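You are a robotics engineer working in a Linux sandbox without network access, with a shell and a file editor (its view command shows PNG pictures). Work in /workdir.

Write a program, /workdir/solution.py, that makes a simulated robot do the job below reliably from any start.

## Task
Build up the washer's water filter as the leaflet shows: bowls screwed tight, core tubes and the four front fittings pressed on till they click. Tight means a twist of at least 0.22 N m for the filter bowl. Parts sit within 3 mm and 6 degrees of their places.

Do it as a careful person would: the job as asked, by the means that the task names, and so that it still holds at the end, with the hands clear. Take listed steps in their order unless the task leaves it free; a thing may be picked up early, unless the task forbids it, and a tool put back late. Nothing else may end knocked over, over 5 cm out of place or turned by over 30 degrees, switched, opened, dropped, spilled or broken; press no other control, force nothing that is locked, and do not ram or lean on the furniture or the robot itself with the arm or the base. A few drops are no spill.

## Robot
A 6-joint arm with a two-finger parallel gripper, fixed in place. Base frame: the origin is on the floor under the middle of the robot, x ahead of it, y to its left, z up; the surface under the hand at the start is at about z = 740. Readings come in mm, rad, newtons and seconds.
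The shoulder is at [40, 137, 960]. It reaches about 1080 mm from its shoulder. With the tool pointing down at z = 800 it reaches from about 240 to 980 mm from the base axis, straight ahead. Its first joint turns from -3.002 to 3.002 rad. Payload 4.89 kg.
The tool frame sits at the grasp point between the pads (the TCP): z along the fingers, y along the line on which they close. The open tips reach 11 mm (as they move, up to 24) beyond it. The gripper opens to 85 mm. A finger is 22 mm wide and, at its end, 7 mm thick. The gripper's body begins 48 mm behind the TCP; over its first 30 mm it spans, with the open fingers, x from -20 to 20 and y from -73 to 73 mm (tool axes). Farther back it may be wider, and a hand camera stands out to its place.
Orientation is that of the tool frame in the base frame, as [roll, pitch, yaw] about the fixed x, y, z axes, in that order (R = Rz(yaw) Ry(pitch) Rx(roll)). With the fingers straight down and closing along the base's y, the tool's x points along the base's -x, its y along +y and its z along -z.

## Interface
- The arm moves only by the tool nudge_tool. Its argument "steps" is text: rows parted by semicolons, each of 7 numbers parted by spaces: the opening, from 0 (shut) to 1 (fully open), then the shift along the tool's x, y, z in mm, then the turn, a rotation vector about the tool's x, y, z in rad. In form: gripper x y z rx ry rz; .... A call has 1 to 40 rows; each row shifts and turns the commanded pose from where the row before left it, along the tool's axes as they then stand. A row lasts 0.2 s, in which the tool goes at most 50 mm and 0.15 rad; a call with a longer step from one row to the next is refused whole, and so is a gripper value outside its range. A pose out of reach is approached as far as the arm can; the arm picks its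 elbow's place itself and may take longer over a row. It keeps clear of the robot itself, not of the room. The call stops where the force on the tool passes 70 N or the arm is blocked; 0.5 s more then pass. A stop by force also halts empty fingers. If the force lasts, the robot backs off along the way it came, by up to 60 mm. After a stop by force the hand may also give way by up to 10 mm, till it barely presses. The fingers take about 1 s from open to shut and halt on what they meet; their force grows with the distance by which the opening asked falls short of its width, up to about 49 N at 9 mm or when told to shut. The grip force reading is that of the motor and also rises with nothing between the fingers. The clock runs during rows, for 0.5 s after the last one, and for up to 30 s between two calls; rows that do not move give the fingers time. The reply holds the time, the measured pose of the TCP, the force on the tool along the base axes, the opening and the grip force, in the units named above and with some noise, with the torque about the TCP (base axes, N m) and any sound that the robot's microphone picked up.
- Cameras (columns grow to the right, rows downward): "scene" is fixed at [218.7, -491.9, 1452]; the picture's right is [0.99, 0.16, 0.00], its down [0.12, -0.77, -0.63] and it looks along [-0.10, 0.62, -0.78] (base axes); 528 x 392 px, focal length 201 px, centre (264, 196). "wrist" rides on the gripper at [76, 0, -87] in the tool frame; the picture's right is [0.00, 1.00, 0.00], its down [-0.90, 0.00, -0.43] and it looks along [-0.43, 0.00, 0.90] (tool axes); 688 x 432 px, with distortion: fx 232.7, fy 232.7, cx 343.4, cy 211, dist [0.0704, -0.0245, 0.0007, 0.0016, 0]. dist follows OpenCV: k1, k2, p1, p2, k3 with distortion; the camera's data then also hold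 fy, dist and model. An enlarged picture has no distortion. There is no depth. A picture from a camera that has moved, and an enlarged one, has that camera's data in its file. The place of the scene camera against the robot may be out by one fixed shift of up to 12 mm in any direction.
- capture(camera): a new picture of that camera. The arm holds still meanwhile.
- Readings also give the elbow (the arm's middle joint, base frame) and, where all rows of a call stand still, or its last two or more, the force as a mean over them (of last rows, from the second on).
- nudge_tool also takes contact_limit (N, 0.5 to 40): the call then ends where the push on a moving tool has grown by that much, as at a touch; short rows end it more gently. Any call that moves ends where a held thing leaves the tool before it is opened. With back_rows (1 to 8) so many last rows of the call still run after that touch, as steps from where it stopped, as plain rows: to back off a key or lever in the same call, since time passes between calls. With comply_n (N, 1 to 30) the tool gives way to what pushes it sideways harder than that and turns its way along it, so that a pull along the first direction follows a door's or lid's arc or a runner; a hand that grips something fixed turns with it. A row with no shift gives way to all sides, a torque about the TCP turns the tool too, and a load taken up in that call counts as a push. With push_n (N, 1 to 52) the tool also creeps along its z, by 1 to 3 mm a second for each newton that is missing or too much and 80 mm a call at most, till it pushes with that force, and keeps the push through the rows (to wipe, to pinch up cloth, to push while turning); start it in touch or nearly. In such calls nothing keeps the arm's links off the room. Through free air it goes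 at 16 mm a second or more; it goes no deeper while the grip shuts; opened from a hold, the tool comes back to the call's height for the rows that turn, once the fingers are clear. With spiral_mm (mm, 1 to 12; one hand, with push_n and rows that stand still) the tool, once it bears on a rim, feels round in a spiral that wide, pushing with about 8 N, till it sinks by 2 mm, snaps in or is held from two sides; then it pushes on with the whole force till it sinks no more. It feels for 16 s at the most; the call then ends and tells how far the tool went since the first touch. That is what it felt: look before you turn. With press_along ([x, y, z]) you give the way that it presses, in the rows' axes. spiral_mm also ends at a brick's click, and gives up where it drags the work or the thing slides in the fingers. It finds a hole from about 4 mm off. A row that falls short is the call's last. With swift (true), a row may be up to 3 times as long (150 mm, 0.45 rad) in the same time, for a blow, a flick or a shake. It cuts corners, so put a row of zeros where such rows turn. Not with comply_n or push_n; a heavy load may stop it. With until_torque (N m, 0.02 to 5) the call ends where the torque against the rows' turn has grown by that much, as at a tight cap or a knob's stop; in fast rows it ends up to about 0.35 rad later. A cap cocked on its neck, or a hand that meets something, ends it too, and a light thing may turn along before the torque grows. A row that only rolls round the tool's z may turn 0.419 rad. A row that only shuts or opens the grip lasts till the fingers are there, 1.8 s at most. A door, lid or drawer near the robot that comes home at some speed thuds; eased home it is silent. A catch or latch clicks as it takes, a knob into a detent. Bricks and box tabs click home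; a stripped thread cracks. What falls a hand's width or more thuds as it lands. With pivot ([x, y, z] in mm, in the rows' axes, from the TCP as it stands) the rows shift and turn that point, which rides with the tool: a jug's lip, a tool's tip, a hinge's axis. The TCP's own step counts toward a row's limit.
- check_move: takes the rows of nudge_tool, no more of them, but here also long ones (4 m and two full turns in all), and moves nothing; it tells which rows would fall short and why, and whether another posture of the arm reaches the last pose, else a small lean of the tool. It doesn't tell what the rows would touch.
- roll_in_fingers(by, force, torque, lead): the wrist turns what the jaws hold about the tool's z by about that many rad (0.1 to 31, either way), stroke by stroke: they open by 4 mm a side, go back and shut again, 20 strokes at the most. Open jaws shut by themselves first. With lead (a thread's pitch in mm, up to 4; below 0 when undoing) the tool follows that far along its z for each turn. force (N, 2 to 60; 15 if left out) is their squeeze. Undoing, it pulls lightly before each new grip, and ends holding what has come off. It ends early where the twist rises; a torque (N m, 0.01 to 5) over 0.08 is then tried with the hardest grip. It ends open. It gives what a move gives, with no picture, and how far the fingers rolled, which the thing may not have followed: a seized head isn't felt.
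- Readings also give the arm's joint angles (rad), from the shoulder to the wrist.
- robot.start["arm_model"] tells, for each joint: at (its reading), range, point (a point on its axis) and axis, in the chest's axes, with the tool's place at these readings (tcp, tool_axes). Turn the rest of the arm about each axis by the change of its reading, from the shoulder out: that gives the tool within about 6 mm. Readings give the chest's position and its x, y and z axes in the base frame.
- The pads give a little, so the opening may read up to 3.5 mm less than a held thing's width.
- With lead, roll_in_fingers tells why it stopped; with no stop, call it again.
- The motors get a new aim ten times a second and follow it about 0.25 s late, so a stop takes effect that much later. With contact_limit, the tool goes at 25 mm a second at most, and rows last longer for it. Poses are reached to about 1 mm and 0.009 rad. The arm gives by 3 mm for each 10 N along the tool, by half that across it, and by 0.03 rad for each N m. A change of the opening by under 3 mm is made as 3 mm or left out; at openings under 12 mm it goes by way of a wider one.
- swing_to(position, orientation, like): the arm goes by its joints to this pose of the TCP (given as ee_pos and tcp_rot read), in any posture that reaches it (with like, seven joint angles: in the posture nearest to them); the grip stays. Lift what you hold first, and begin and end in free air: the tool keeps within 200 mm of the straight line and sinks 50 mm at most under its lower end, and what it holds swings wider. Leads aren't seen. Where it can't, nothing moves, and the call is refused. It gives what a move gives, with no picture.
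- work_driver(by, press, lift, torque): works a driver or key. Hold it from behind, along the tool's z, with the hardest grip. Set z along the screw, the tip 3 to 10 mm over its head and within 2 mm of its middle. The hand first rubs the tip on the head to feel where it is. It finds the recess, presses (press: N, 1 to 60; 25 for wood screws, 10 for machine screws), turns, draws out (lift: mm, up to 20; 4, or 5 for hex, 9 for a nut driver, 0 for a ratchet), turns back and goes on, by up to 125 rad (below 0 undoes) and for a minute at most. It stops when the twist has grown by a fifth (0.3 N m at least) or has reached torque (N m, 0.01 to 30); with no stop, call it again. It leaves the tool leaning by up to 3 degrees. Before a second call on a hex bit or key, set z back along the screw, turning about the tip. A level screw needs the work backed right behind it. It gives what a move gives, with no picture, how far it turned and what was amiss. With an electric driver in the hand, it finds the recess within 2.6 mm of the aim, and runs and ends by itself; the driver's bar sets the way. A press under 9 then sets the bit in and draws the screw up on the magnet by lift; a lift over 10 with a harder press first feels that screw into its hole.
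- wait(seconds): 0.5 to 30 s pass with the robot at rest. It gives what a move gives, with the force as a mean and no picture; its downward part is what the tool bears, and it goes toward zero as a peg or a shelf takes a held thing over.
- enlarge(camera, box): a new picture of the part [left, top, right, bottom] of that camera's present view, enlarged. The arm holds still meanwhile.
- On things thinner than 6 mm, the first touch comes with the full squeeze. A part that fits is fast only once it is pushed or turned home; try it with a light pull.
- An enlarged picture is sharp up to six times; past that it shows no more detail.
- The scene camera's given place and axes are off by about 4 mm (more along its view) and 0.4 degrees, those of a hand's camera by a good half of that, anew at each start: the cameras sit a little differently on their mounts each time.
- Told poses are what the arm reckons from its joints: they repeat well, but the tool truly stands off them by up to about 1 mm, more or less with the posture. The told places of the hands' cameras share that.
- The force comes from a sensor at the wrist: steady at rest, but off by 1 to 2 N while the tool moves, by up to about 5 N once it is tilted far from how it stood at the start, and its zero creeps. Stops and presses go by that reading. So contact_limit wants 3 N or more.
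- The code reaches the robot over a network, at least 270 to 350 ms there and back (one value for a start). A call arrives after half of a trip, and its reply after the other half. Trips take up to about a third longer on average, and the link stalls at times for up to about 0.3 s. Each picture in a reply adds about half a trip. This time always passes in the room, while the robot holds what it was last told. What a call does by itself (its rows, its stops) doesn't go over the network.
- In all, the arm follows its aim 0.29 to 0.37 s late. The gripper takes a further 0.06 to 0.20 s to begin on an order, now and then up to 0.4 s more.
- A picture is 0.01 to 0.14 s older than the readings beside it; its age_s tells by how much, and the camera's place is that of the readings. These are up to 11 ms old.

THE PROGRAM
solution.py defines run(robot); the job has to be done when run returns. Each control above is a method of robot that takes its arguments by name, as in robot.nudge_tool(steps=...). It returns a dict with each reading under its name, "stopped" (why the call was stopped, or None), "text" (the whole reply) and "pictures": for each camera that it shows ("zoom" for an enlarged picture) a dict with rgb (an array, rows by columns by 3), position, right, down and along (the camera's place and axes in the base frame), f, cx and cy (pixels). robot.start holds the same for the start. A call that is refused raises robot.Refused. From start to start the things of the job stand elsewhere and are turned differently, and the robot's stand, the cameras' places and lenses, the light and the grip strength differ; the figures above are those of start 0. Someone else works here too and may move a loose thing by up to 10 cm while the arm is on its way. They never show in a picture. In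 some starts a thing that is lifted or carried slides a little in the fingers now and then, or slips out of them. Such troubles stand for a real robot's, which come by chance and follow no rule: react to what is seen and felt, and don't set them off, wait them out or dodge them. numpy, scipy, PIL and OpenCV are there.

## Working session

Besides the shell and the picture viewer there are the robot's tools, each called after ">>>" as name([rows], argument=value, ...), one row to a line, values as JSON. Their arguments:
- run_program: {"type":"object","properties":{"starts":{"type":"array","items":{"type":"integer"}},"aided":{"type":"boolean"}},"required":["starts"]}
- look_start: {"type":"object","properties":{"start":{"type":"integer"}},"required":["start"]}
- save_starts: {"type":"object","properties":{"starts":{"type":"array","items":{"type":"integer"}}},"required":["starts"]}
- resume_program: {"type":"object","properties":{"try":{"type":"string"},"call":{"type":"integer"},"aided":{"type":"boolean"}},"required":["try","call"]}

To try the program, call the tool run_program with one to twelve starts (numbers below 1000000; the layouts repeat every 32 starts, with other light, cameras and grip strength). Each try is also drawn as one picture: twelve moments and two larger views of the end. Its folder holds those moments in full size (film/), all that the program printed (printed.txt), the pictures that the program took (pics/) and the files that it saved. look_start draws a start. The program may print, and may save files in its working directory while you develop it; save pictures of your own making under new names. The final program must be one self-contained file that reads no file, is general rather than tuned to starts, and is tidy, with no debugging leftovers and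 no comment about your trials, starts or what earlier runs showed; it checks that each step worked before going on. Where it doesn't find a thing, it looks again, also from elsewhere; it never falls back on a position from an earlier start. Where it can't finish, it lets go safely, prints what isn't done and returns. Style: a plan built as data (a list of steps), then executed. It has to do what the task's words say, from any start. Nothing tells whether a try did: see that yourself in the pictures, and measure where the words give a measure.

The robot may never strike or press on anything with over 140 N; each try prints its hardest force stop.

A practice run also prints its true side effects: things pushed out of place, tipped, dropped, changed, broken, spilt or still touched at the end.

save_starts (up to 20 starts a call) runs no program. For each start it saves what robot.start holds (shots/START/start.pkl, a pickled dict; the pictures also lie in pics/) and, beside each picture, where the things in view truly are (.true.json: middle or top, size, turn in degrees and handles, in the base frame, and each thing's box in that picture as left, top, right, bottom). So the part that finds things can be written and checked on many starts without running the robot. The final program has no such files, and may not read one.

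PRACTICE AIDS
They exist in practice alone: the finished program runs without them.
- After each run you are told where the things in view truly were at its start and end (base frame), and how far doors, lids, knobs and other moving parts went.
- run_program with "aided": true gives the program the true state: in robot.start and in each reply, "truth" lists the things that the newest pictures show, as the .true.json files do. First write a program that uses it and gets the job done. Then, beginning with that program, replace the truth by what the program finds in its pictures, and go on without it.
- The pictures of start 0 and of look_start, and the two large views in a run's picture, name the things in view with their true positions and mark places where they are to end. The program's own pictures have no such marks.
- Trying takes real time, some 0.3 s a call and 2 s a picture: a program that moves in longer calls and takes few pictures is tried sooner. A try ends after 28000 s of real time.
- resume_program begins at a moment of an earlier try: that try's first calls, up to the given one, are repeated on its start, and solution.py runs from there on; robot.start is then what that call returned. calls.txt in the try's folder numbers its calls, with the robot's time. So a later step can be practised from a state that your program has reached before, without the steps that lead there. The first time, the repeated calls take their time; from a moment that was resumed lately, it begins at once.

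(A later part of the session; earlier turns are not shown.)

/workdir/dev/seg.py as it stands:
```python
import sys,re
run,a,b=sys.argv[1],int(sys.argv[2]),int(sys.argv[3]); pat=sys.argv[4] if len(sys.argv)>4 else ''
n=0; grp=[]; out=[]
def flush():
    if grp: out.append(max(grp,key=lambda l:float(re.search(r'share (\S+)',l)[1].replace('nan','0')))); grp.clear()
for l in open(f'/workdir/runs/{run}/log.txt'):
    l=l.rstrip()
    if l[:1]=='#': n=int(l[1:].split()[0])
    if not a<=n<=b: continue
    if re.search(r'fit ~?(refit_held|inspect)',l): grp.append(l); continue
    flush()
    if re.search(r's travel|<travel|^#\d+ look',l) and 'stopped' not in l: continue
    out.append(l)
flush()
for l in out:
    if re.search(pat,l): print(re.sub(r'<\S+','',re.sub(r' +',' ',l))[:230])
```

>>> run_program(starts=[1000,1001,1002,1003,1004,1005,1006,1007,1008,1009,1010,1011])

```text
start 1000: the program ran to its end; ended at 1748 s after 761 calls; force stops 0; side effects: none; picture: runs/036_start1000/film.png
truly, at the start (base frame, mm): filter head middle [698.0, 311.0, 763.0], turned -154.0 degrees; seal ring middle [374.0, 587.0, 755.0], turned -45.0 degrees; sediment cartridge middle [651.0, 622.0, 780.0], turned -45.0 degrees; cartridge cap middle [477.0, 689.0, 752.0], turned -45.0 degrees; seal ring middle [435.0, 527.0, 755.0], turned -45.0 degrees; carbon cartridge middle [530.0, 742.0, 780.0], turned -45.0 degrees; cartridge cap middle [537.0, 629.0, 752.0], turned -45.0 degrees; seal ring middle [495.0, 467.0, 755.0], turned -45.0 degrees; resin cartridge middle [590.0, 682.0, 780.0], turned -45.0 degrees; cartridge cap middle [598.0, 569.0, 752.0], turned -45.0 degrees; core tube middle [428.0, 640.0, 784.0], turned -45.0 degrees; filter bowl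 middle [951.0, 301.0, 793.0], turned -45.0 degrees; core tube middle [488.0, 580.0, 784.0], turned -45.0 degrees; filter bowl middle [1011.0, 240.0, 793.0], turned -45.0 degrees; core tube middle [548.0, 520.0, 784.0], turned -45.0 degrees; filter bowl middle [1071.0, 180.0, 793.0], turned -45.0 degrees
truly, at the end (base frame, mm): filter head middle [697.0, 311.0, 763.0], turned -156.0 degrees; seal ring middle [632.0, 252.0, 772.0], turned -169.0 degrees; sediment cartridge middle [786.0, 320.0, 805.0], turned -153.0 degrees; cartridge cap middle [631.0, 252.0, 847.0], turned -159.0 degrees; carbon cartridge middle [708.0, 285.0, 805.0], turned -159.0 degrees; cartridge cap middle [709.0, 286.0, 847.0], turned -153.0 degrees; resin cartridge middle [631.0, 251.0, 805.0], turned -153.0 degrees; cartridge cap middle [786.0, 321.0, 847.0], turned -146.0 degrees; filter bowl middle [786.0, 321.0, 822.0], turned -128.0 degrees; filter bowl middle [709.0, 286.0, 822.0], turned -128.0 degrees; filter bowl middle [631.0, 251.0, 822.0], turned -122.0 degrees; inlet hose tail middle [771.0, 392.0, 796.0], turned -111.0 degrees; outlet hose tail middle [589.0, 310.0, 796.0], turned -111.0 degrees; pressure gauge middle [711.0, 365.0, 790.0], turned -72.0 degrees; shut-off wheel middle [649.0, 337.0, 789.0], turned -117.0 degrees; filter leaflet middle [903.0, 563.0, 873.0], turned -45.0 degrees
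#126 seal ring at +85 mm along the head: the seal ring slipped from the fingers
#742 outlet hose tail at +100 mm along the head: not home yet
#761 the filter is built up

start 1001: the program ran to its end; ended at 1550 s after 691 calls; force stops 0; side effects: none; picture: runs/036_start1001/film.png
truly, at the start (base frame, mm): filter head middle [740.0, 331.0, 763.0], turned -155.0 degrees; seal ring middle [410.0, 552.0, 755.0], turned -45.0 degrees; sediment cartridge middle [686.0, 587.0, 780.0], turned -45.0 degrees; cartridge cap middle [512.0, 654.0, 752.0], turned -45.0 degrees; seal ring middle [470.0, 492.0, 755.0], turned -45.0 degrees; carbon cartridge middle [565.0, 707.0, 780.0], turned -45.0 degrees; cartridge cap middle [573.0, 594.0, 752.0], turned -45.0 degrees; seal ring middle [530.0, 431.0, 755.0], turned -45.0 degrees; resin cartridge middle [626.0, 647.0, 780.0], turned -45.0 degrees; cartridge cap middle [633.0, 534.0, 752.0], turned -45.0 degrees; core tube middle [463.0, 605.0, 784.0], turned -45.0 degrees; filter bowl middle [986.0, 266.0, 793.0], turned -45.0 degrees; core tube middle [523.0, 545.0, 784.0], turned -45.0 degrees; filter bowl middle [1046.0, 205.0, 793.0], turned -45.0 degrees; core tube middle [583.0, 485.0, 784.0], turned -45.0 degrees; filter bowl middle [1107.0, 145.0, 793.0], turned -45.0 degrees
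truly, at the end (base frame, mm): filter head middle [740.0, 330.0, 763.0], turned -155.0 degrees; seal ring middle [675.0, 268.0, 772.0], turned -158.0 degrees; sediment cartridge middle [829.0, 340.0, 805.0], turned -152.0 degrees; cartridge cap middle [675.0, 268.0, 847.0], turned -159.0 degrees; seal ring middle [752.0, 305.0, 772.0], turned -157.0 degrees; carbon cartridge middle [752.0, 304.0, 805.0], turned -158.0 degrees; cartridge cap middle [752.0, 304.0, 847.0], turned -152.0 degrees; seal ring middle [830.0, 340.0, 772.0], turned -154.0 degrees; resin cartridge middle [675.0, 268.0, 805.0], turned -151.0 degrees; cartridge cap middle [829.0, 340.0, 847.0], turned -146.0 degrees; filter bowl middle [829.0, 340.0, 822.0], turned -124.0 degrees; filter bowl middle [752.0, 304.0, 822.0], turned -95.0 degrees; filter bowl middle [675.0, 268.0, 822.0], turned -124.0 degrees; inlet hose tail middle [812.0, 411.0, 796.0], turned -110.0 degrees; outlet hose tail middle [631.0, 326.0, 796.0], turned -107.0 degrees; pressure gauge middle [753.0, 383.0, 790.0], turned 16.0 degrees
#691 the filter is built up

start 1002: the program ran to its end; ended at 1498 s after 696 calls; force stops 0; side effects: none; picture: runs/036_start1002/film.png
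truly, at the start (base frame, mm): filter head middle [700.0, 304.0, 763.0], turned -143.0 degrees; seal ring middle [410.0, 481.0, 755.0], turned -45.0 degrees; sediment cartridge middle [686.0, 516.0, 780.0], turned -45.0 degrees; cartridge cap middle [513.0, 583.0, 752.0], turned -45.0 degrees; seal ring middle [470.0, 421.0, 755.0], turned -45.0 degrees; carbon cartridge middle [566.0, 636.0, 780.0], turned -45.0 degrees; cartridge cap middle [573.0, 523.0, 752.0], turned -45.0 degrees; seal ring middle [530.0, 361.0, 755.0], turned -45.0 degrees; resin cartridge middle [626.0, 576.0, 780.0], turned -45.0 degrees; cartridge cap middle [633.0, 463.0, 752.0], turned -45.0 degrees; core tube middle [463.0, 534.0, 784.0], turned -45.0 degrees; filter bowl middle [986.0, 194.0, 793.0], turned -45.0 degrees; core tube middle [523.0, 474.0, 784.0], turned -45.0 degrees; filter bowl middle [1047.0, 134.0, 793.0], turned -45.0 degrees; core tube middle [583.0, 414.0, 784.0], turned -45.0 degrees; filter bowl middle [1107.0, 74.0, 793.0], turned -45.0 degrees
truly, at the end (base frame, mm): filter head middle [700.0, 303.0, 763.0], turned -145.0 degrees; seal ring middle [647.0, 231.0, 772.0], turned -147.0 degrees; sediment cartridge middle [785.0, 330.0, 805.0], turned -112.0 degrees; cartridge cap middle [647.0, 231.0, 847.0], turned -141.0 degrees; carbon cartridge middle [716.0, 281.0, 805.0], turned -142.0 degrees; cartridge cap middle [786.0, 329.0, 847.0], turned -135.0 degrees; seal ring middle [717.0, 281.0, 772.0], turned -142.0 degrees; resin cartridge middle [647.0, 231.0, 805.0], turned -135.0 degrees; cartridge cap middle [717.0, 280.0, 847.0], turned -130.0 degrees; filter bowl middle [785.0, 329.0, 822.0], turned -114.0 degrees; filter bowl middle [716.0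, 280.0, 822.0], turned -112.0 degrees; filter bowl middle [647.0, 231.0, 822.0], turned -78.0 degrees; inlet hose tail middle [757.0, 396.0, 796.0], turned -95.0 degrees; outlet hose tail middle [593.0, 281.0, 796.0], turned -81.0 degrees; pressure gauge middle [703.0, 358.0, 790.0], turned 44.0 degrees; shut-off wheel middle [647.0, 319.0, 789.0], turned -100.0 degrees
#677 outlet hose tail at +100 mm along the head: not home yet
#696 the filter is built up

start 1003: the program ran to its end; ended at 1681 s after 757 calls; force stops 0; side effects: none; picture: runs/036_start1003/film.png
truly, at the start (base frame, mm): filter head middle [667.0, 343.0, 763.0], turned -103.0 degrees; seal ring middle [374.0, 587.0, 755.0], turned -45.0 degrees; sediment cartridge middle [651.0, 622.0, 780.0], turned -45.0 degrees; seal ring middle [435.0, 527.0, 755.0], turned -45.0 degrees; carbon cartridge middle [530.0, 742.0, 780.0], turned -45.0 degrees; cartridge cap middle [537.0, 629.0, 752.0], turned -45.0 degrees; seal ring middle [495.0, 467.0, 755.0], turned -45.0 degrees; resin cartridge middle [590.0, 682.0, 780.0], turned -45.0 degrees; cartridge cap middle [598.0, 569.0, 752.0], turned -45.0 degrees; core tube middle [428.0, 640.0, 784.0], turned -45.0 degrees; filter bowl middle [951.0, 301.0, 793.0], turned -45.0 degrees; core tube middle [488.0, 580.0, 784.0], turned -45.0 degrees; filter bowl middle [1011.0, 240.0, 793.0], turned -45.0 degrees; core tube middle [548.0, 520.0, 784.0], turned -45.0 degrees; filter bowl middle [1071.0, 180.0, 793.0], turned -45.0 degrees; inlet hose tail middle [820.0, 148.0, 767.0], turned -45.0 degrees
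truly, at the end (base frame, mm): filter head middle [666.0, 344.0, 763.0], turned -103.0 degrees; seal ring middle [675.0, 255.0, 772.0], turned -109.0 degrees; sediment cartridge middle [713.0, 420.0, 805.0], turned -101.0 degrees; cartridge cap middle [674.0, 255.0, 847.0], turned -106.0 degrees; carbon cartridge middle [693.0, 337.0, 805.0], turned -106.0 degrees; cartridge cap middle [694.0, 338.0, 847.0], turned -100.0 degrees; resin cartridge middle [675.0, 255.0, 805.0], turned -100.0 degrees; cartridge cap middle [713.0, 420.0, 847.0], turned -88.0 degrees; filter bowl middle [713.0, 420.0, 822.0], turned -78.0 degrees; filter bowl middle [694.0, 337.0, 822.0], turned -75.0 degrees; filter bowl middle [674.0, 254.0, 822.0], turned -70.0 degrees; inlet hose tail middle [647.0, 451.0, 796.0], turned -59.0 degrees; outlet hose tail middle [602.0, 256.0, 796.0], turned -18.0 degrees; pressure gauge middle [632.0, 386.0, 790.0], turned -174.0 degrees; shut-off wheel middle [617.0, 320.0, 789.0], turned -65.0 degrees; filter leaflet middle [903.0, 563.0, 873.0], turned -45.0 degrees
#633 outlet hose tail at +100 mm along the head: the outlet hose tail sits askew in the fingers
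#757 the filter is built up

start 1004: the program ran to its end; ended at 1489 s after 692 calls; force stops 0; side effects: none; picture: runs/036_start1004/film.png
truly, at the start (base frame, mm): filter head middle [717.0, 176.0, 763.0], turned 4.0 degrees; seal ring middle [410.0, 410.0, 755.0], turned -45.0 degrees; sediment cartridge middle [686.0, 445.0, 780.0], turned -45.0 degrees; cartridge cap middle [513.0, 513.0, 752.0], turned -45.0 degrees; seal ring middle [470.0, 350.0, 755.0], turned -45.0 degrees; carbon cartridge middle [566.0, 566.0, 780.0], turned -45.0 degrees; cartridge cap middle [573.0, 453.0, 752.0], turned -45.0 degrees; seal ring middle [530.0, 290.0, 755.0], turned -45.0 degrees; resin cartridge middle [626.0, 506.0, 780.0], turned -45.0 degrees; cartridge cap middle [633.0, 392.0, 752.0], turned -45.0 degrees; core tube middle [463.0, 463.0, 784.0], turned -45.0 degrees; filter bowl middle [986.0, 124.0, 793.0], turned -45.0 degrees; core tube middle [523.0, 403.0, 784.0], turned -45.0 degrees; filter bowl middle [1047.0, 64.0, 793.0], turned -45.0 degrees; core tube middle [583.0, 343.0, 784.0], turned -45.0 degrees; filter bowl middle [1107.0, 4.0, 793.0], turned -45.0 degrees
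truly, at the end (base frame, mm): filter head middle [715.0, 174.0, 763.0], turned 3.0 degrees; seal ring middle [713.0, 201.0, 772.0], turned 5.0 degrees; sediment cartridge middle [629.0, 198.0, 805.0], turned 46.0 degrees; cartridge cap middle [629.0, 197.0, 847.0], turned 12.0 degrees; carbon cartridge middle [714.0, 202.0, 805.0], turned 6.0 degrees; cartridge cap middle [713.0, 201.0, 847.0], turned 17.0 degrees; seal ring middle [798.0, 206.0, 772.0], turned 8.0 degrees; resin cartridge middle [799.0, 205.0, 805.0], turned 17.0 degrees; cartridge cap middle [798.0, 205.0, 847.0], turned 23.0 degrees; filter bowl middle [629.0, 197.0, 822.0], turned 34.0 degrees; filter bowl middle [714.0, 202.0, 822.0], turned 40.0 degrees; filter bowl middle [799.0, 206.0, 822.0], turned 45.0 degrees; inlet hose tail middle [618.0, 126.0, 796.0], turned 54.0 degrees; outlet hose tail middle [817.0, 136.0, 796.0], turned 58.0 degrees; pressure gauge middle [683.0, 129.0, 790.0], turned -98.0 degrees; shut-off wheel middle [751.0, 132.0, 789.0], turned 54.0 degrees
#621 inlet hose tail at -100 mm along the head: not home yet
#692 the filter is built up

start 1005: the program ran to its end; ended at 1495 s after 663 calls; force stops 0; side effects: none; picture: runs/036_start1005/film.png
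truly, at the start (base frame, mm): filter head middle [739.0, 330.0, 763.0], turned -162.0 degrees; seal ring middle [410.0, 552.0, 755.0], turned -45.0 degrees; sediment cartridge middle [686.0, 587.0, 780.0], turned -45.0 degrees; cartridge cap middle [513.0, 654.0, 752.0], turned -45.0 degrees; seal ring middle [470.0, 491.0, 755.0], turned -45.0 degrees; carbon cartridge middle [566.0, 707.0, 780.0], turned -45.0 degrees; cartridge cap middle [573.0, 594.0, 752.0], turned -45.0 degrees; seal ring middle [530.0, 431.0, 755.0], turned -45.0 degrees; resin cartridge middle [626.0, 647.0, 780.0], turned -45.0 degrees; cartridge cap middle [633.0, 534.0, 752.0], turned -45.0 degrees; core tube middle [463.0, 604.0, 784.0], turned -45.0 degrees; filter bowl middle [986.0, 265.0, 793.0], turned -45.0 degrees; core tube middle [523.0, 544.0, 784.0], turned -45.0 degrees; filter bowl middle [1046.0, 205.0, 793.0], turned -45.0 degrees; core tube middle [583.0, 484.0, 784.0], turned -45.0 degrees; filter bowl middle [1107.0, 145.0, 793.0], turned -45.0 degrees
truly, at the end (base frame, mm): filter head middle [738.0, 329.0, 763.0], turned -159.0 degrees; seal ring middle [669.0, 273.0, 772.0], turned -163.0 degrees; sediment cartridge middle [828.0, 333.0, 805.0], turned -156.0 degrees; cartridge cap middle [668.0, 273.0, 847.0], turned -162.0 degrees; carbon cartridge middle [748.0, 303.0, 805.0], turned -162.0 degrees; cartridge cap middle [748.0, 302.0, 847.0], turned -156.0 degrees; resin cartridge middle [669.0, 273.0, 805.0], turned -156.0 degrees; cartridge cap middle [827.0, 333.0, 847.0], turned -150.0 degrees; filter bowl middle [827.0, 333.0, 822.0], turned -134.0 degrees; filter bowl middle [748.0, 303.0, 822.0], turned -134.0 degrees; filter bowl middle [668.0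, 273.0, 822.0], turned -132.0 degrees; inlet hose tail middle [816.0, 405.0, 796.0], turned -115.0 degrees; outlet hose tail middle [629.0, 334.0, 796.0], turned -111.0 degrees; pressure gauge middle [754.0, 381.0, 790.0], turned 170.0 degrees; shut-off wheel middle [691.0, 357.0, 789.0], turned -121.0 degrees; filter leaflet middle [938.0, 528.0, 873.0], turned -45.0 degrees
#663 the filter is built up

start 1006: the program ran to its end; ended at 1395 s after 647 calls; force stops 0; side effects: none; picture: runs/036_start1006/film.png
truly, at the start (base frame, mm): filter head middle [594.0, 365.0, 763.0], turned 43.0 degrees; seal ring middle [304.0, 587.0, 755.0], turned -45.0 degrees; sediment cartridge middle [580.0, 622.0, 780.0], turned -45.0 degrees; cartridge cap middle [407.0, 689.0, 752.0], turned -45.0 degrees; seal ring middle [364.0, 527.0, 755.0], turned -45.0 degrees; carbon cartridge middle [460.0, 742.0, 780.0], turned -45.0 degrees; cartridge cap middle [467.0, 629.0, 752.0], turned -45.0 degrees; seal ring middle [424.0, 467.0, 755.0], turned -45.0 degrees; resin cartridge middle [520.0, 682.0, 780.0], turned -45.0 degrees; cartridge cap middle [527.0, 569.0, 752.0], turned -45.0 degrees; core tube middle [357.0, 640.0, 784.0], turned -45.0 degrees; filter bowl middle [880.0, 301.0, 793.0], turned -45.0 degrees; core tube middle [417.0, 580.0, 784.0], turned -45.0 degrees; filter bowl middle [940.0, 240.0, 793.0], turned -45.0 degrees; core tube middle [477.0, 520.0, 784.0], turned -45.0 degrees; filter bowl middle [1001.0, 180.0, 793.0], turned -45.0 degrees
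truly, at the end (base frame, mm): filter head middle [593.0, 364.0, 763.0], turned 44.0 degrees; seal ring middle [635.0, 444.0, 772.0], turned 43.0 degrees; sediment cartridge middle [513.0, 325.0, 805.0], turned 47.0 degrees; cartridge cap middle [635.0, 443.0, 847.0], turned 34.0 degrees; seal ring middle [573.0, 384.0, 772.0], turned 38.0 degrees; carbon cartridge middle [574.0, 384.0, 805.0], turned 41.0 degrees; cartridge cap middle [574.0, 384.0, 847.0], turned 30.0 degrees; resin cartridge middle [635.0, 443.0, 805.0], turned 41.0 degrees; cartridge cap middle [513.0, 325.0, 847.0], turned 57.0 degrees; filter bowl middle [513.0, 325.0, 822.0], turned 75.0 degrees; filter bowl middle [574.0, 384.0, 822.0], turned 71.0 degrees; filter bowl middle [635.0, 443.0, 822.0], turned 77.0 degrees; inlet hose tail middle [551.0, 263.0, 796.0], turned 89.0 degrees; outlet hose tail middle [695.0, 403.0, 796.0], turned 89.0 degrees; pressure gauge middle [599.0, 309.0, 790.0], turned -101.0 degrees; shut-off wheel middle [648.0, 357.0, 789.0], turned 83.0 degrees
#627 outlet hose tail at +100 mm along the head: not home yet
#647 the filter is built up

start 1007: the program ran to its end; ended at 2454 s after 1068 calls; force stops 0; side effects: none; picture: runs/036_start1007/film.png
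truly, at the start (base frame, mm): filter head middle [678.0, 332.0, 763.0], turned 54.0 degrees; seal ring middle [374.0, 516.0, 755.0], turned -45.0 degrees; sediment cartridge middle [651.0, 552.0, 780.0], turned -45.0 degrees; cartridge cap middle [477.0, 619.0, 752.0], turned -45.0 degrees; seal ring middle [435.0, 456.0, 755.0], turned -45.0 degrees; carbon cartridge middle [530.0, 672.0, 780.0], turned -45.0 degrees; cartridge cap middle [537.0, 559.0, 752.0], turned -45.0 degrees; seal ring middle [495.0, 396.0, 755.0], turned -45.0 degrees; resin cartridge middle [590.0, 612.0, 780.0], turned -45.0 degrees; cartridge cap middle [598.0, 499.0, 752.0], turned -45.0 degrees; core tube middle [428.0, 569.0, 784.0], turned -45.0 degrees; filter bowl middle [951.0, 230.0, 793.0], turned -45.0 degrees; core tube middle [488.0, 509.0, 784.0], turned -45.0 degrees; filter bowl middle [1011.0, 170.0, 793.0], turned -45.0 degrees; core tube middle [548.0, 449.0, 784.0], turned -45.0 degrees; filter bowl middle [1071.0, 110.0, 793.0], turned -45.0 degrees
truly, at the end (base frame, mm): filter head middle [678.0, 330.0, 763.0], turned 49.0 degrees; seal ring middle [711.0, 413.0, 772.0], turned 44.0 degrees; sediment cartridge middle [601.0, 285.0, 805.0], turned 82.0 degrees; cartridge cap middle [712.0, 414.0, 847.0], turned 46.0 degrees; carbon cartridge middle [657.0, 349.0, 805.0], turned 46.0 degrees; cartridge cap middle [657.0, 349.0, 847.0], turned 54.0 degrees; resin cartridge middle [712.0, 413.0, 805.0], turned 52.0 degrees; cartridge cap middle [602.0, 285.0, 847.0], turned 64.0 degrees; filter bowl middle [601.0, 284.0, 822.0], turned 79.0 degrees; filter bowl middle [657.0, 349.0, 822.0], turned 79.0 degrees; filter bowl middle [712.0, 413.0, 822.0], turned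 80.0 degrees; inlet hose tail middle [645.0, 227.0, 796.0], turned 100.0 degrees; outlet hose tail middle [776.0, 378.0, 796.0], turned 100.0 degrees; pressure gauge middle [688.0, 277.0, 790.0], turned -92.0 degrees; shut-off wheel middle [733.0, 328.0, 789.0], turned -74.0 degrees; filter leaflet middle [903.0, 493.0, 873.0], turned -45.0 degrees
#581 shut-off wheel at +34 mm along the head: the shut-off wheel slipped from the fingers
#829 shut-off wheel at +34 mm along the head: the shut-off wheel would not stand up
#1068 the filter is built up

start 1008: the program ran to its end; ended at 1538 s after 698 calls; force stops 0; side effects: none; picture: runs/036_start1008/film.png
truly, at the start (base frame, mm): filter head middle [733.0, 177.0, 763.0], turned 34.0 degrees; seal ring middle [374.0, 445.0, 755.0], turned -45.0 degrees; sediment cartridge middle [651.0, 481.0, 780.0], turned -45.0 degrees; cartridge cap middle [477.0, 548.0, 752.0], turned -45.0 degrees; seal ring middle [435.0, 385.0, 755.0], turned -45.0 degrees; carbon cartridge middle [530.0, 601.0, 780.0], turned -45.0 degrees; cartridge cap middle [537.0, 488.0, 752.0], turned -45.0 degrees; seal ring middle [495.0, 325.0, 755.0], turned -45.0 degrees; resin cartridge middle [590.0, 541.0, 780.0], turned -45.0 degrees; cartridge cap middle [598.0, 428.0, 752.0], turned -45.0 degrees; core tube middle [428.0, 498.0, 784.0], turned -45.0 degrees; filter bowl middle [951.0, 159.0, 793.0], turned -45.0 degrees; core tube middle [488.0, 438.0, 784.0], turned -45.0 degrees; filter bowl middle [1011.0, 99.0, 793.0], turned -45.0 degrees; core tube middle [548.0, 378.0, 784.0], turned -45.0 degrees; filter bowl middle [1071.0, 39.0, 793.0], turned -45.0 degrees
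truly, at the end (base frame, mm): filter head middle [733.0, 177.0, 763.0], turned 33.0 degrees; seal ring middle [790.0, 246.0, 772.0], turned 42.0 degrees; sediment cartridge middle [647.0, 155.0, 805.0], turned 65.0 degrees; cartridge cap middle [789.0, 246.0, 847.0], turned 36.0 degrees; carbon cartridge middle [718.0, 201.0, 805.0], turned 36.0 degrees; cartridge cap middle [646.0, 155.0, 847.0], turned 42.0 degrees; seal ring middle [717.0, 200.0, 772.0], turned 34.0 degrees; resin cartridge middle [790.0, 247.0, 805.0], turned 42.0 degrees; cartridge cap middle [718.0, 200.0, 847.0], turned 47.0 degrees; filter bowl middle [646.0, 155.0, 822.0], turned 63.0 degrees; filter bowl middle [718.0, 201.0, 822.0], turned 68.0 degrees; filter bowl middle [789.0, 246.0, 822.0], turned 72.0 degrees; inlet hose tail middle [672.0, 87.0, 796.0], turned 90.0 degrees; outlet hose tail middle [840.0, 194.0, 796.0], turned 91.0 degrees; pressure gauge middle [727.0, 122.0, 790.0], turned 4.0 degrees; shut-off wheel middle [785.0, 159.0, 789.0], turned 84.0 degrees
#698 the filter is built up

start 1009: the program ran to its end; ended at 1507 s after 667 calls; force stops 0; side effects: none; picture: runs/036_start1009/film.png
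truly, at the start (base frame, mm): filter head middle [698.0, 286.0, 763.0], turned -156.0 degrees; seal ring middle [374.0, 516.0, 755.0], turned -45.0 degrees; sediment cartridge middle [650.0, 552.0, 780.0], turned -45.0 degrees; cartridge cap middle [477.0, 619.0, 752.0], turned -45.0 degrees; seal ring middle [434.0, 456.0, 755.0], turned -45.0 degrees; carbon cartridge middle [530.0, 672.0, 780.0], turned -45.0 degrees; cartridge cap middle [537.0, 559.0, 752.0], turned -45.0 degrees; seal ring middle [495.0, 396.0, 755.0], turned -45.0 degrees; resin cartridge middle [590.0, 612.0, 780.0], turned -45.0 degrees; cartridge cap middle [597.0, 499.0, 752.0], turned -45.0 degrees; core tube middle [427.0, 569.0, 784.0], turned -45.0 degrees; filter bowl middle [951.0, 230.0, 793.0], turned -45.0 degrees; core tube middle [488.0, 509.0, 784.0], turned -45.0 degrees; filter bowl middle [1011.0, 170.0, 793.0], turned -45.0 degrees; core tube middle [548.0, 449.0, 784.0], turned -45.0 degrees; filter bowl middle [1071.0, 110.0, 793.0], turned -45.0 degrees
truly, at the end (base frame, mm): filter head middle [698.0, 287.0, 763.0], turned -157.0 degrees; seal ring middle [630.0, 227.0, 772.0], turned -154.0 degrees; sediment cartridge middle [787.0, 294.0, 805.0], turned -153.0 degrees; cartridge cap middle [631.0, 228.0, 847.0], turned -160.0 degrees; carbon cartridge middle [709.0, 261.0, 805.0], turned -160.0 degrees; cartridge cap middle [709.0, 261.0, 847.0], turned -154.0 degrees; resin cartridge middle [630.0, 228.0, 805.0], turned -153.0 degrees; cartridge cap middle [787.0, 294.0, 847.0], turned -142.0 degrees; filter bowl middle [787.0, 294.0, 822.0], turned -130.0 degrees; filter bowl middle [709.0, 261.0, 822.0], turned -125.0 degrees; filter bowl middle [630.0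, 228.0, 822.0], turned -126.0 degrees; inlet hose tail middle [773.0, 365.0, 796.0], turned -107.0 degrees; outlet hose tail middle [589.0, 287.0, 796.0], turned -106.0 degrees; pressure gauge middle [713.0, 339.0, 790.0], turned -58.0 degrees; shut-off wheel middle [650.0, 313.0, 789.0], turned -112.0 degrees; filter leaflet middle [903.0, 493.0, 873.0], turned -45.0 degrees
#667 the filter is built up

start 1010: the program ran to its end; ended at 1586 s after 720 calls; force stops 0; side effects: none; picture: runs/036_start1010/film.png
truly, at the start (base frame, mm): filter head middle [628.0, 359.0, 763.0], turned -148.0 degrees; seal ring middle [339.0, 622.0, 755.0], turned -45.0 degrees; sediment cartridge middle [615.0, 658.0, 780.0], turned -45.0 degrees; cartridge cap middle [442.0, 725.0, 752.0], turned -45.0 degrees; seal ring middle [399.0, 562.0, 755.0], turned -45.0 degrees; carbon cartridge middle [495.0, 778.0, 780.0], turned -45.0 degrees; cartridge cap middle [502.0, 665.0, 752.0], turned -45.0 degrees; seal ring middle [459.0, 502.0, 755.0], turned -45.0 degrees; resin cartridge middle [555.0, 718.0, 780.0], turned -45.0 degrees; cartridge cap middle [562.0, 605.0, 752.0], turned -45.0 degrees; core tube middle [392.0, 675.0, 784.0], turned -45.0 degrees; filter bowl middle [916.0, 336.0, 793.0], turned -45.0 degrees; core tube middle [452.0, 615.0, 784.0], turned -45.0 degrees; filter bowl middle [976.0, 276.0, 793.0], turned -45.0 degrees; core tube middle [512.0, 555.0, 784.0], turned -45.0 degrees; filter bowl middle [1036.0, 216.0, 793.0], turned -45.0 degrees
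truly, at the end (base frame, mm): filter head middle [629.0, 359.0, 763.0], turned -150.0 degrees; seal ring middle [570.0, 293.0, 772.0], turned -159.0 degrees; sediment cartridge middle [717.0, 378.0, 805.0], turned -147.0 degrees; cartridge cap middle [570.0, 292.0, 847.0], turned -159.0 degrees; carbon cartridge middle [644.0, 335.0, 805.0], turned -154.0 degrees; cartridge cap middle [644.0, 335.0, 847.0], turned -145.0 degrees; resin cartridge middle [570.0, 293.0, 805.0], turned -153.0 degrees; cartridge cap middle [717.0, 377.0, 847.0], turned -147.0 degrees; filter bowl middle [717.0, 377.0, 822.0], turned -122.0 degrees; filter bowl middle [643.0, 335.0, 822.0], turned -125.0 degrees; filter bowl middle [570.0, 292.0, 822.0], turned -124.0 degrees; inlet hose tail middle [695.0, 446.0, 796.0], turned -109.0 degrees; outlet hose tail middle [521.0, 346.0, 796.0], turned -105.0 degrees; pressure gauge middle [637.0, 413.0, 790.0], turned -61.0 degrees; shut-off wheel middle [579.0, 379.0, 789.0], turned -111.0 degrees; filter leaflet middle [867.0, 599.0, 873.0], turned -45.0 degrees
#343 cartridge cap at +0 mm along the head: the cartridge cap is not where it was
#720 the filter is built up

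start 1011: the program ran to its end; ended at 1553 s after 691 calls; force stops 0; side effects: none; picture: runs/036_start1011/film.png
truly, at the start (base frame, mm): filter head middle [707.0, 215.0, 763.0], turned -120.0 degrees; seal ring middle [410.0, 481.0, 755.0], turned -45.0 degrees; sediment cartridge middle [686.0, 516.0, 780.0], turned -45.0 degrees; cartridge cap middle [513.0, 583.0, 752.0], turned -45.0 degrees; seal ring middle [470.0, 421.0, 755.0], turned -45.0 degrees; carbon cartridge middle [566.0, 636.0, 780.0], turned -45.0 degrees; cartridge cap middle [573.0, 523.0, 752.0], turned -45.0 degrees; seal ring middle [530.0, 361.0, 755.0], turned -45.0 degrees; resin cartridge middle [626.0, 576.0, 780.0], turned -45.0 degrees; cartridge cap middle [633.0, 463.0, 752.0], turned -45.0 degrees; core tube middle [463.0, 534.0, 784.0], turned -45.0 degrees; filter bowl middle [986.0, 194.0, 793.0], turned -45.0 degrees; core tube middle [523.0, 474.0, 784.0], turned -45.0 degrees; filter bowl middle [1047.0, 134.0, 793.0], turned -45.0 degrees; core tube middle [583.0, 414.0, 784.0], turned -45.0 degrees; filter bowl middle [1107.0, 74.0, 793.0], turned -45.0 degrees
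truly, at the end (base frame, mm): filter head middle [706.0, 216.0, 763.0], turned -122.0 degrees; seal ring middle [685.0, 130.0, 772.0], turned -121.0 degrees; sediment cartridge middle [775.0, 273.0, 805.0], turned -89.0 degrees; cartridge cap middle [685.0, 129.0, 847.0], turned -119.0 degrees; seal ring middle [775.0, 273.0, 772.0], turned -120.0 degrees; carbon cartridge middle [730.0, 200.0, 805.0], turned -115.0 degrees; cartridge cap middle [775.0, 273.0, 847.0], turned -113.0 degrees; resin cartridge middle [685.0, 128.0, 805.0], turned -112.0 degrees; cartridge cap middle [730.0, 201.0, 847.0], turned -107.0 degrees; filter bowl middle [775.0, 273.0, 822.0], turned -95.0 degrees; filter bowl middle [730.0, 201.0, 822.0], turned -90.0 degrees; filter bowl middle [685.0, 129.0, 822.0], turned -81.0 degrees; inlet hose tail middle [723.0, 323.0, 796.0], turned -72.0 degrees; outlet hose tail middle [617.0, 154.0, 796.0], turned -75.0 degrees; pressure gauge middle [688.0, 267.0, 790.0], turned 3.0 degrees; shut-off wheel middle [652.0, 210.0, 789.0], turned -77.0 degrees
#691 the filter is built up
```

```bash
cd /workdir; python dev/seg.py 036_start1007 560 1000 'grasp |strays|!!!|put_down' | cut -c1-200 | head -70
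```

```text
 grasp shut-off wheel grips_on w 37 part lean 0 tilt -0 hand lean 0 roll 0.0 room 15.0
!!! shut-off wheel at +34 mm along the head: the shut-off wheel slipped from the fingers
 strays shut-off wheel [(0.44, 866.0, 301.0, 755.0, 178), (0.17, 866.0, 301.0, 753.0, 12), (0.14, 858.0, 297.0, 758.0, 9), (0.07, 740.0, 324.0, 890.0, 135)]
 strays shut-off wheel [(0.43, 866.0, 301.0, 754.0, 180), (0.06, 857.0, 303.0, 756.0, 6), (0.0, 951.0, 280.0, 753.0, 72)]
 grasp shut-off wheel grips_on w 37 part lean 180 tilt -146 hand lean 34 roll -0.6 room 15.0
#648 1507s lower [799.4, 238.0, 772.4] F [1.2, -1.3, 3.2] o 37.2 stopped in row 20: TOUCH
#649 1508s grip [799.4, 238.0, 772.4] F [1.0, -1.4, 3.0] o 46.0
#650 1510s put_down [798.9, 238.3, 818.3] F [0.3, -1.8, 1.8] o 46.0
 strays shut-off wheel [(0.3, 798.0, 250.0, 759.0, 89), (0.12, 797.0, 253.0, 753.0, 2), (0.12, 797.0, 253.0, 753.0, 2), (0.0, 877.0, 209.0, 756.0, 100)]
 grasp shut-off wheel grips_on w 37 part lean 89 tilt 86 hand lean 3 roll -1.6 room 15.0
#671 1563s lower [784.7, 256.5, 774.3] F [0.0, -1.0, 1.5] o 37.2 stopped in row 20: TOUCH
#672 1564s grip [784.7, 256.5, 774.3] F [0.0, -1.3, 1.4] o 45.5
#673 1566s put_down [785.4, 256.2, 821.0] F [0.4, -0.7, 0.7] o 45.5
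 strays shut-off wheel [(0.46, 796.0, 252.0, 758.0, 89), (0.1, 794.0, 253.0, 752.0, 6), (0.1, 793.0, 253.0, 753.0, 8), (0.0, 859.0, 216.0, 755.0, 87)]
 grasp shut-off wheel grips_on w 37 part lean 89 tilt -86 hand lean 3 roll 0.5 room 15.0
#695 1628s lower [785.7, 250.1, 773.5] F [0.6, -0.8, 1.7] o 37.2 stopped in row 21: TOUCH
#696 1629s let_go [786.7, 248.8, 773.8] F [0.4, -1.1, 1.5] o 37.2
#697 1631s grip [786.7, 248.8, 773.8] F [0.4, -1.3, 1.3] o 45.5
#698 1633s put_down [786.5, 248.9, 819.8] F [0.1, -0.8, 0.9] o 45.5
 strays shut-off wheel [(0.46, 798.0, 251.0, 759.0, 89), (0.1, 795.0, 251.0, 755.0, 5), (0.09, 795.0, 252.0, 752.0, 11), (0.0, 877.0, 205.0, 753.0, 53)]
 grasp shut-off wheel grips_on w 37 part lean 89 tilt -86 hand lean 3 roll -0.0 room 15.0
#720 1688s lower [780.9, 246.1, 774.4] F [0.1, -0.6, 1.7] o 37.2 stopped in row 20: TOUCH
#721 1690s grip [780.9, 246.2, 774.3] F [-0.1, -0.4, 1.4] o 46.0
#722 1692s put_down [780.9, 246.1, 820.5] F [0.2, -0.9, 0.7] o 46.0
 strays shut-off wheel [(0.51, 794.0, 246.0, 759.0, 88), (0.11, 791.0, 246.0, 755.0, 8), (0.1, 792.0, 245.0, 751.0, 5), (0.0, 860.0, 219.0, 756.0, 90)]
 grasp shut-off wheel grips_on w 37 part lean 88 tilt -86 hand lean 3 roll 0.0 room 15.0
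#743 1747s lower [775.5, 235.5, 775.4] F [0.2, -1.0, 1.6] o 37.7 stopped in row 20: TOUCH
#744 1748s let_go [777.5, 235.2, 775.3] F [-0.1, -1.0, 1.4] o 37.7
#745 1749s grip [777.5, 235.2, 775.4] F [0.0, -1.2, 1.6] o 46.0
#746 1752s put_down [777.1, 235.4, 821.8] F [0.3, -0.6, 0.4] o 46.0
 strays shut-off wheel [(0.49, 791.0, 232.0, 759.0, 89), (0.11, 788.0, 230.0, 754.0, 8), (0.1, 788.0, 230.0, 754.0, 9), (0.0, 869.0, 207.0, 752.0, 67)]
 grasp shut-off wheel grips_on w 37 part lean 89 tilt -86 hand lean 3 roll -0.0 room 15.0
#769 1810s lower [768.4, 228.6, 774.8] F [0.6, -1.2, 1.8] o 37.2 stopped in row 20: TOUCH
#770 1812s grip [768.4, 228.6, 774.7] F [0.1, -1.3, 1.4] o 46.0
#771 1814s put_down [768.2, 228.5, 821.1] F [0.7, -1.1, 0.9] o 46.0
 strays shut-off wheel [(0.5, 781.0, 230.0, 759.0, 89), (0.11, 778.0, 229.0, 755.0, 7), (0.1, 777.0, 230.0, 765.0, 173), (0.0, 860.0, 193.0, 756.0, 100)]
 grasp shut-off wheel grips_on w 37 part lean 89 tilt -86 hand lean 3 roll 0.0 room 15.0
#792 1868s lower [770.7, 225.8, 774.6] F [0.7, -1.1, 2.2] o 37.2 stopped in row 20: TOUCH
#793 1870s let_go [772.5, 225.6, 774.7] F [0.3, -0.8, 1.7] o 37.2
#794 1871s grip [772.5, 225.5, 774.7] F [0.3, -1.1, 1.3] o 46.0
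#795 1873s put_down [771.9, 225.6, 821.0] F [0.6, -0.8, 0.9] o 46.0
 strays shut-off wheel [(0.53, 785.0, 227.0, 759.0, 89), (0.1, 782.0, 226.0, 754.0, 7), (0.1, 782.0, 226.0, 755.0, 8), (0.0, 864.0, 196.0, 756.0, 100)]
 grasp shut-off wheel grips_on w 37 part lean 89 tilt -86 hand lean 3 roll -0.0 room 15.0
#818 1930s lower [770.1, 226.0, 774.5] F [0.9, -0.7, 1.8] o 37.2 stopped in row 20: TOUCH
#819 1932s grip [770.1, 226.0, 774.4] F [0.7, -0.9, 1.7] o 45.5
#820 1934s put_down [769.9, 226.4, 820.4] F [0.5, -0.9, 0.7] o 45.5
 strays shut-off wheel [(0.47, 782.0, 226.0, 759.0, 89), (0.1, 779.0, 225.0, 755.0, 5), (0.1, 779.0, 225.0, 755.0, 5), (0.0, 861.0, 193.0, 756.0, 100)]
!!! shut-off wheel at +34 mm along the head: the shut-off wheel would not stand up
 strays shut-off wheel [(0.6, 782.0, 226.0, 760.0, 88), (0.6, 782.0, 226.0, 760.0, 88), (0.22, 779.0, 225.0, 753.0, 8), (0.22, 779.0, 225.0, 753.0, 8)]
 strays shut-off wheel [(0.48, 782.0, 226.0, 759.0, 89), (0.1, 779.0, 224.0, 755.0, 5), (0.1, 779.0, 225.0, 753.0, 6), (0.0, 863.0, 195.0, 756.0, 100)]
 grasp shut-off wheel grips_on w 37 part lean 89 tilt -86 hand lean 3 roll 0.0 room 15.0
#901 2120s lower [707.3, 165.4, 775.3] F [1.1, -0.9, 2.1] o 37.7 stopped in row 20: TOUCH
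#902 2121s grip [707.4, 165.4, 775.3] F [1.0, -0.9, 2.1] o 46.0
#903 2124s put_down [707.9, 165.1, 821.2] F [0.9, -0.6, 0.4] o 46.0
 strays shut-off wheel [(0.48, 720.0, 166.0, 759.0, 89), (0.1, 716.0, 164.0, 755.0, 6), (0.1, 716.0, 164.0, 755.0, 6), (0.0, 798.0, 132.0, 756.0, 101)]
 grasp shut-off wheel grips_on w 37 part lean 89 tilt -60 hand lean 29 roll 0.0 room 15.0
#925 2183s lower [711.8, 140.8, 774.8] F [1.4, -1.5, 3.2] o 37.2 stopped in row 20: TOUCH
#926 2184s let_go [710.7, 141.2, 774.8] F [1.7, -0.9, 3.1] o 37.2
#927 2186s grip [710.7, 141.2, 774.8] F [1.7, -1.0, 2.9] o 46.0
#928 2188s put_down [710.7, 140.2, 799.6] F [1.4, -1.2, 2.1] o 46.0
 strays shut-off wheel [(0.56, 710.0, 158.0, 755.0, 1), (0.56, 710.0, 158.0, 755.0, 1), (0.56, 710.0, 158.0, 755.0, 1), (0.15, 708.0, 161.0, 767.0, 147)]
 grasp shut-off wheel grips_on w 37 part lean 0 tilt -0 hand lean 0 roll 0.0 room 15.0
 grasp inlet hose tail grips_on w 23 part lean 0 tilt -0 hand lean 0 roll 0.0 room 15.0
```

```bash
cd /workdir; python dev/seg.py 036_start1003 612 757 'grasp |strays|!!!|fit |#.*(grip|lower|take)' | cut -c1-200 | head -70
```

```text
 fit refit_loose outlet hose tail [986.53 115.44 745.02] moved [0.46 0.13 0.02] lean 0.0 share 0.67 col 1.00
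#613 1379s close_on [980.8, 115.4, 774.6] F [-2.4, 0.0, -0.4] o 31.4
#614 1380s grip [981.8, 115.8, 774.4] F [-2.2, 0.0, -0.8] o 22.7
#615 1382s take [980.5, 115.4, 799.2] F [-2.0, -0.1, -1.8] o 22.7
#618 1392s lower [822.9, -38.8, 769.8] F [-2.1, 0.5, -0.1] o 22.7 stopped in row 20: TOUCH
#619 1394s grip [822.9, -38.9, 769.8] F [-2.2, 0.5, -0.6] o 31.4
 grasp outlet hose tail grips_on w 23 part lean 0 tilt -0 hand lean 0 roll -0.0 room 15.0
 fit refit_loose outlet hose tail [827.31 -40.33 740. ] moved [-0.2 -0.45 0. ] lean 0.0 share 0.66 col 0.70
#624 1403s hover [827.0, -40.1, 817.8] F [-1.4, 0.5, -0.1] o 31.4
 fit refit_loose outlet hose tail [827.35 -40.15 740. ] moved [0.04 0.18 0. ] lean 0.0 share 0.78 col 0.75
#626 1405s close_on [827.0, -40.1, 817.9] F [-1.5, 0.8, 0.1] o 31.4
#627 1409s close_on [827.5, -40.4, 767.2] F [-1.0, 0.0, -0.4] o 31.4
 fit refit_loose outlet hose tail [827.59 -40.46 740.01] moved [ 0.24 -0.31 0.01] lean 0.0 share 0.68 col 0.77
#629 1411s close_on [827.5, -40.4, 767.2] F [-1.1, -0.1, 0.1] o 31.4
#630 1413s grip [827.5, -40.5, 767.2] F [-0.9, -0.3, -0.1] o 22.7
#631 1414s take [827.2, -40.1, 791.7] F [-1.4, 0.7, 0.2] o 22.7
 fit ~refit_held outlet hose tail [600.91 255.41 816.55] moved [-0. -0. 0.35] lean 0.2 share 0.37 col 0.03
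!!! outlet hose tail at +100 mm along the head: the outlet hose tail sits askew in the fingers
#636 1430s lower [511.9, 267.4, 764.0] F [-2.4, 0.8, 0.3] o 21.8 stopped in row 21: TOUCH
#637 1432s grip [512.0, 267.4, 764.0] F [-2.3, 0.4, 0.5] o 31.4
 fit ~inspect outlet hose tail [601.62 255.24 789.16] moved [-0. -0.01 -0.34] lean 0.0 share 0.23 col 0.00
 fit ~inspect outlet hose tail [601.84 255.27 789.23] moved [-0. 0. -0.27] lean 0.0 share 0.19 col 0.00
 fit ~inspect outlet hose tail [602.04 255.1 773.99] moved [ 0.01 -0. 0.49] lean 0.0 share 0.17 col 0.00
 strays outlet hose tail [(0.38, 454.0, 254.0, 750.0, 101), (0.13, 464.0, 260.0, 759.0, 3), (0.12, 464.0, 260.0, 759.0, 3), (0.0, 402.0, 492.0, 760.0, 16)]
 strays outlet hose tail [(0.44, 454.0, 254.0, 750.0, 101), (0.1, 465.0, 260.0, 759.0, 1), (0.1, 465.0, 260.0, 759.0, 1)]
 grasp outlet hose tail grips_on w 23 part lean 101 tilt -60 hand lean 41 roll -0.1 room 7.4
 fit refit_loose outlet hose tail [473.36 262.68 754.36] moved [-0.65 0.43 -0. ] lean 101.4 share 0.66 col 0.99
#696 1561s hover [447.1, 251.4, 802.3] F [-2.6, -1.7, -1.3] o 33.6
 fit refit_loose outlet hose tail [473.98 262.17 754.36] moved [ 0.63 -0.52 -0.01] lean 101.4 share 0.80 col 0.78
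#698 1563s close_on [448.1, 251.4, 802.2] F [-2.6, -1.2, -1.0] o 33.6
#699 1566s close_on [447.6, 251.4, 767.5] F [-2.8, -1.6, -0.7] o 33.6
 fit refit_loose outlet hose tail [474.5 262.33 754.36] moved [ 0.52 0.17 -0. ] lean 101.4 share 0.85 col 0.74
#701 1568s close_on [448.8, 251.4, 767.3] F [-3.2, -1.4, -1.5] o 33.6
#702 1570s grip [448.5, 251.6, 766.5] F [-3.1, -1.3, -1.1] o 22.7
#703 1572s take [448.6, 251.5, 791.3] F [-2.5, -1.7, -1.9] o 22.7
#705 1584s lower [428.7, 334.2, 765.1] F [0.0, 1.9, 0.5] o 22.7 stopped in row 20: TOUCH
#706 1585s grip [428.7, 334.2, 765.1] F [-0.2, 1.9, 0.2] o 31.7
 strays outlet hose tail [(0.54, 419.0, 320.0, 762.0, 0), (0.54, 419.0, 320.0, 762.0, 0), (0.54, 419.0, 320.0, 762.0, 0)]
 grasp outlet hose tail grips_on w 23 part lean 0 tilt -0 hand lean 0 roll 0.0 room 15.0
 fit refit_loose outlet hose tail [418.34 319.99 740. ] moved [-0.36 0.14 -0. ] lean 0.0 share 0.58 col 0.68
#719 1619s hover [418.9, 319.2, 818.8] F [-1.6, 0.1, 0.7] o 33.3
 fit refit_loose outlet hose tail [418.61 319.8 740. ] moved [ 0.27 -0.2 -0. ] lean 0.0 share 0.80 col 0.73
#721 1621s close_on [418.9, 319.2, 819.0] F [-1.9, 0.1, 1.0] o 33.3
#722 1625s close_on [418.8, 318.7, 767.5] F [-1.0, 0.5, 1.2] o 33.3
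 fit refit_loose outlet hose tail [418.86 319.75 740.01] moved [ 0.25 -0.05 0.01] lean 0.0 share 0.74 col 0.79
#724 1627s close_on [418.6, 319.9, 767.5] F [-1.4, 0.5, 1.0] o 33.3
#725 1629s grip [418.6, 319.9, 767.5] F [-1.4, 0.7, 1.4] o 22.7
#726 1631s take [418.7, 319.7, 792.4] F [-1.5, 0.2, 0.3] o 22.7
 fit ~refit_held outlet hose tail [602.19 254.1 816.04] moved [-0.03 -0.1 -0.67] lean 0.1 share 0.75 col 0.86
#732 1642s lower [602.3, 254.4, 810.9] F [-2.1, 0.3, 3.0] o 22.7
#733 1643s lower [602.1, 254.6, 810.6] F [-2.4, 0.4, 0.4] o 22.7 stopped in row 2: TOUCH
 fit ~refit_held outlet hose tail [602.08 254.34 796.65] moved [-0.01 -0.06 0.02] lean 0.1 share 0.70 col 0.86
#739 1651s lower [602.6, 255.6, 810.9] F [-2.6, 0.0, 3.8] o 22.7
#740 1653s lower [602.6, 255.5, 810.8] F [-2.3, 0.0, 0.6] o 22.7 stopped in row 2: TOUCH
#742 1658s lower [602.3, 255.7, 803.0] F [-1.9, 0.5, 1.1] o 22.7 stopped in row 4: TOUCH
#750 1669s grip [601.9, 255.1, 800.7] F [-2.3, 0.4, 0.7] o 31.7
 fit ~inspect outlet hose tail [601.71 255.22 774.28] moved [-0.03 -0.07 0.78] lean 0.0 share 0.78 col 0.70
!!! the filter is built up
```

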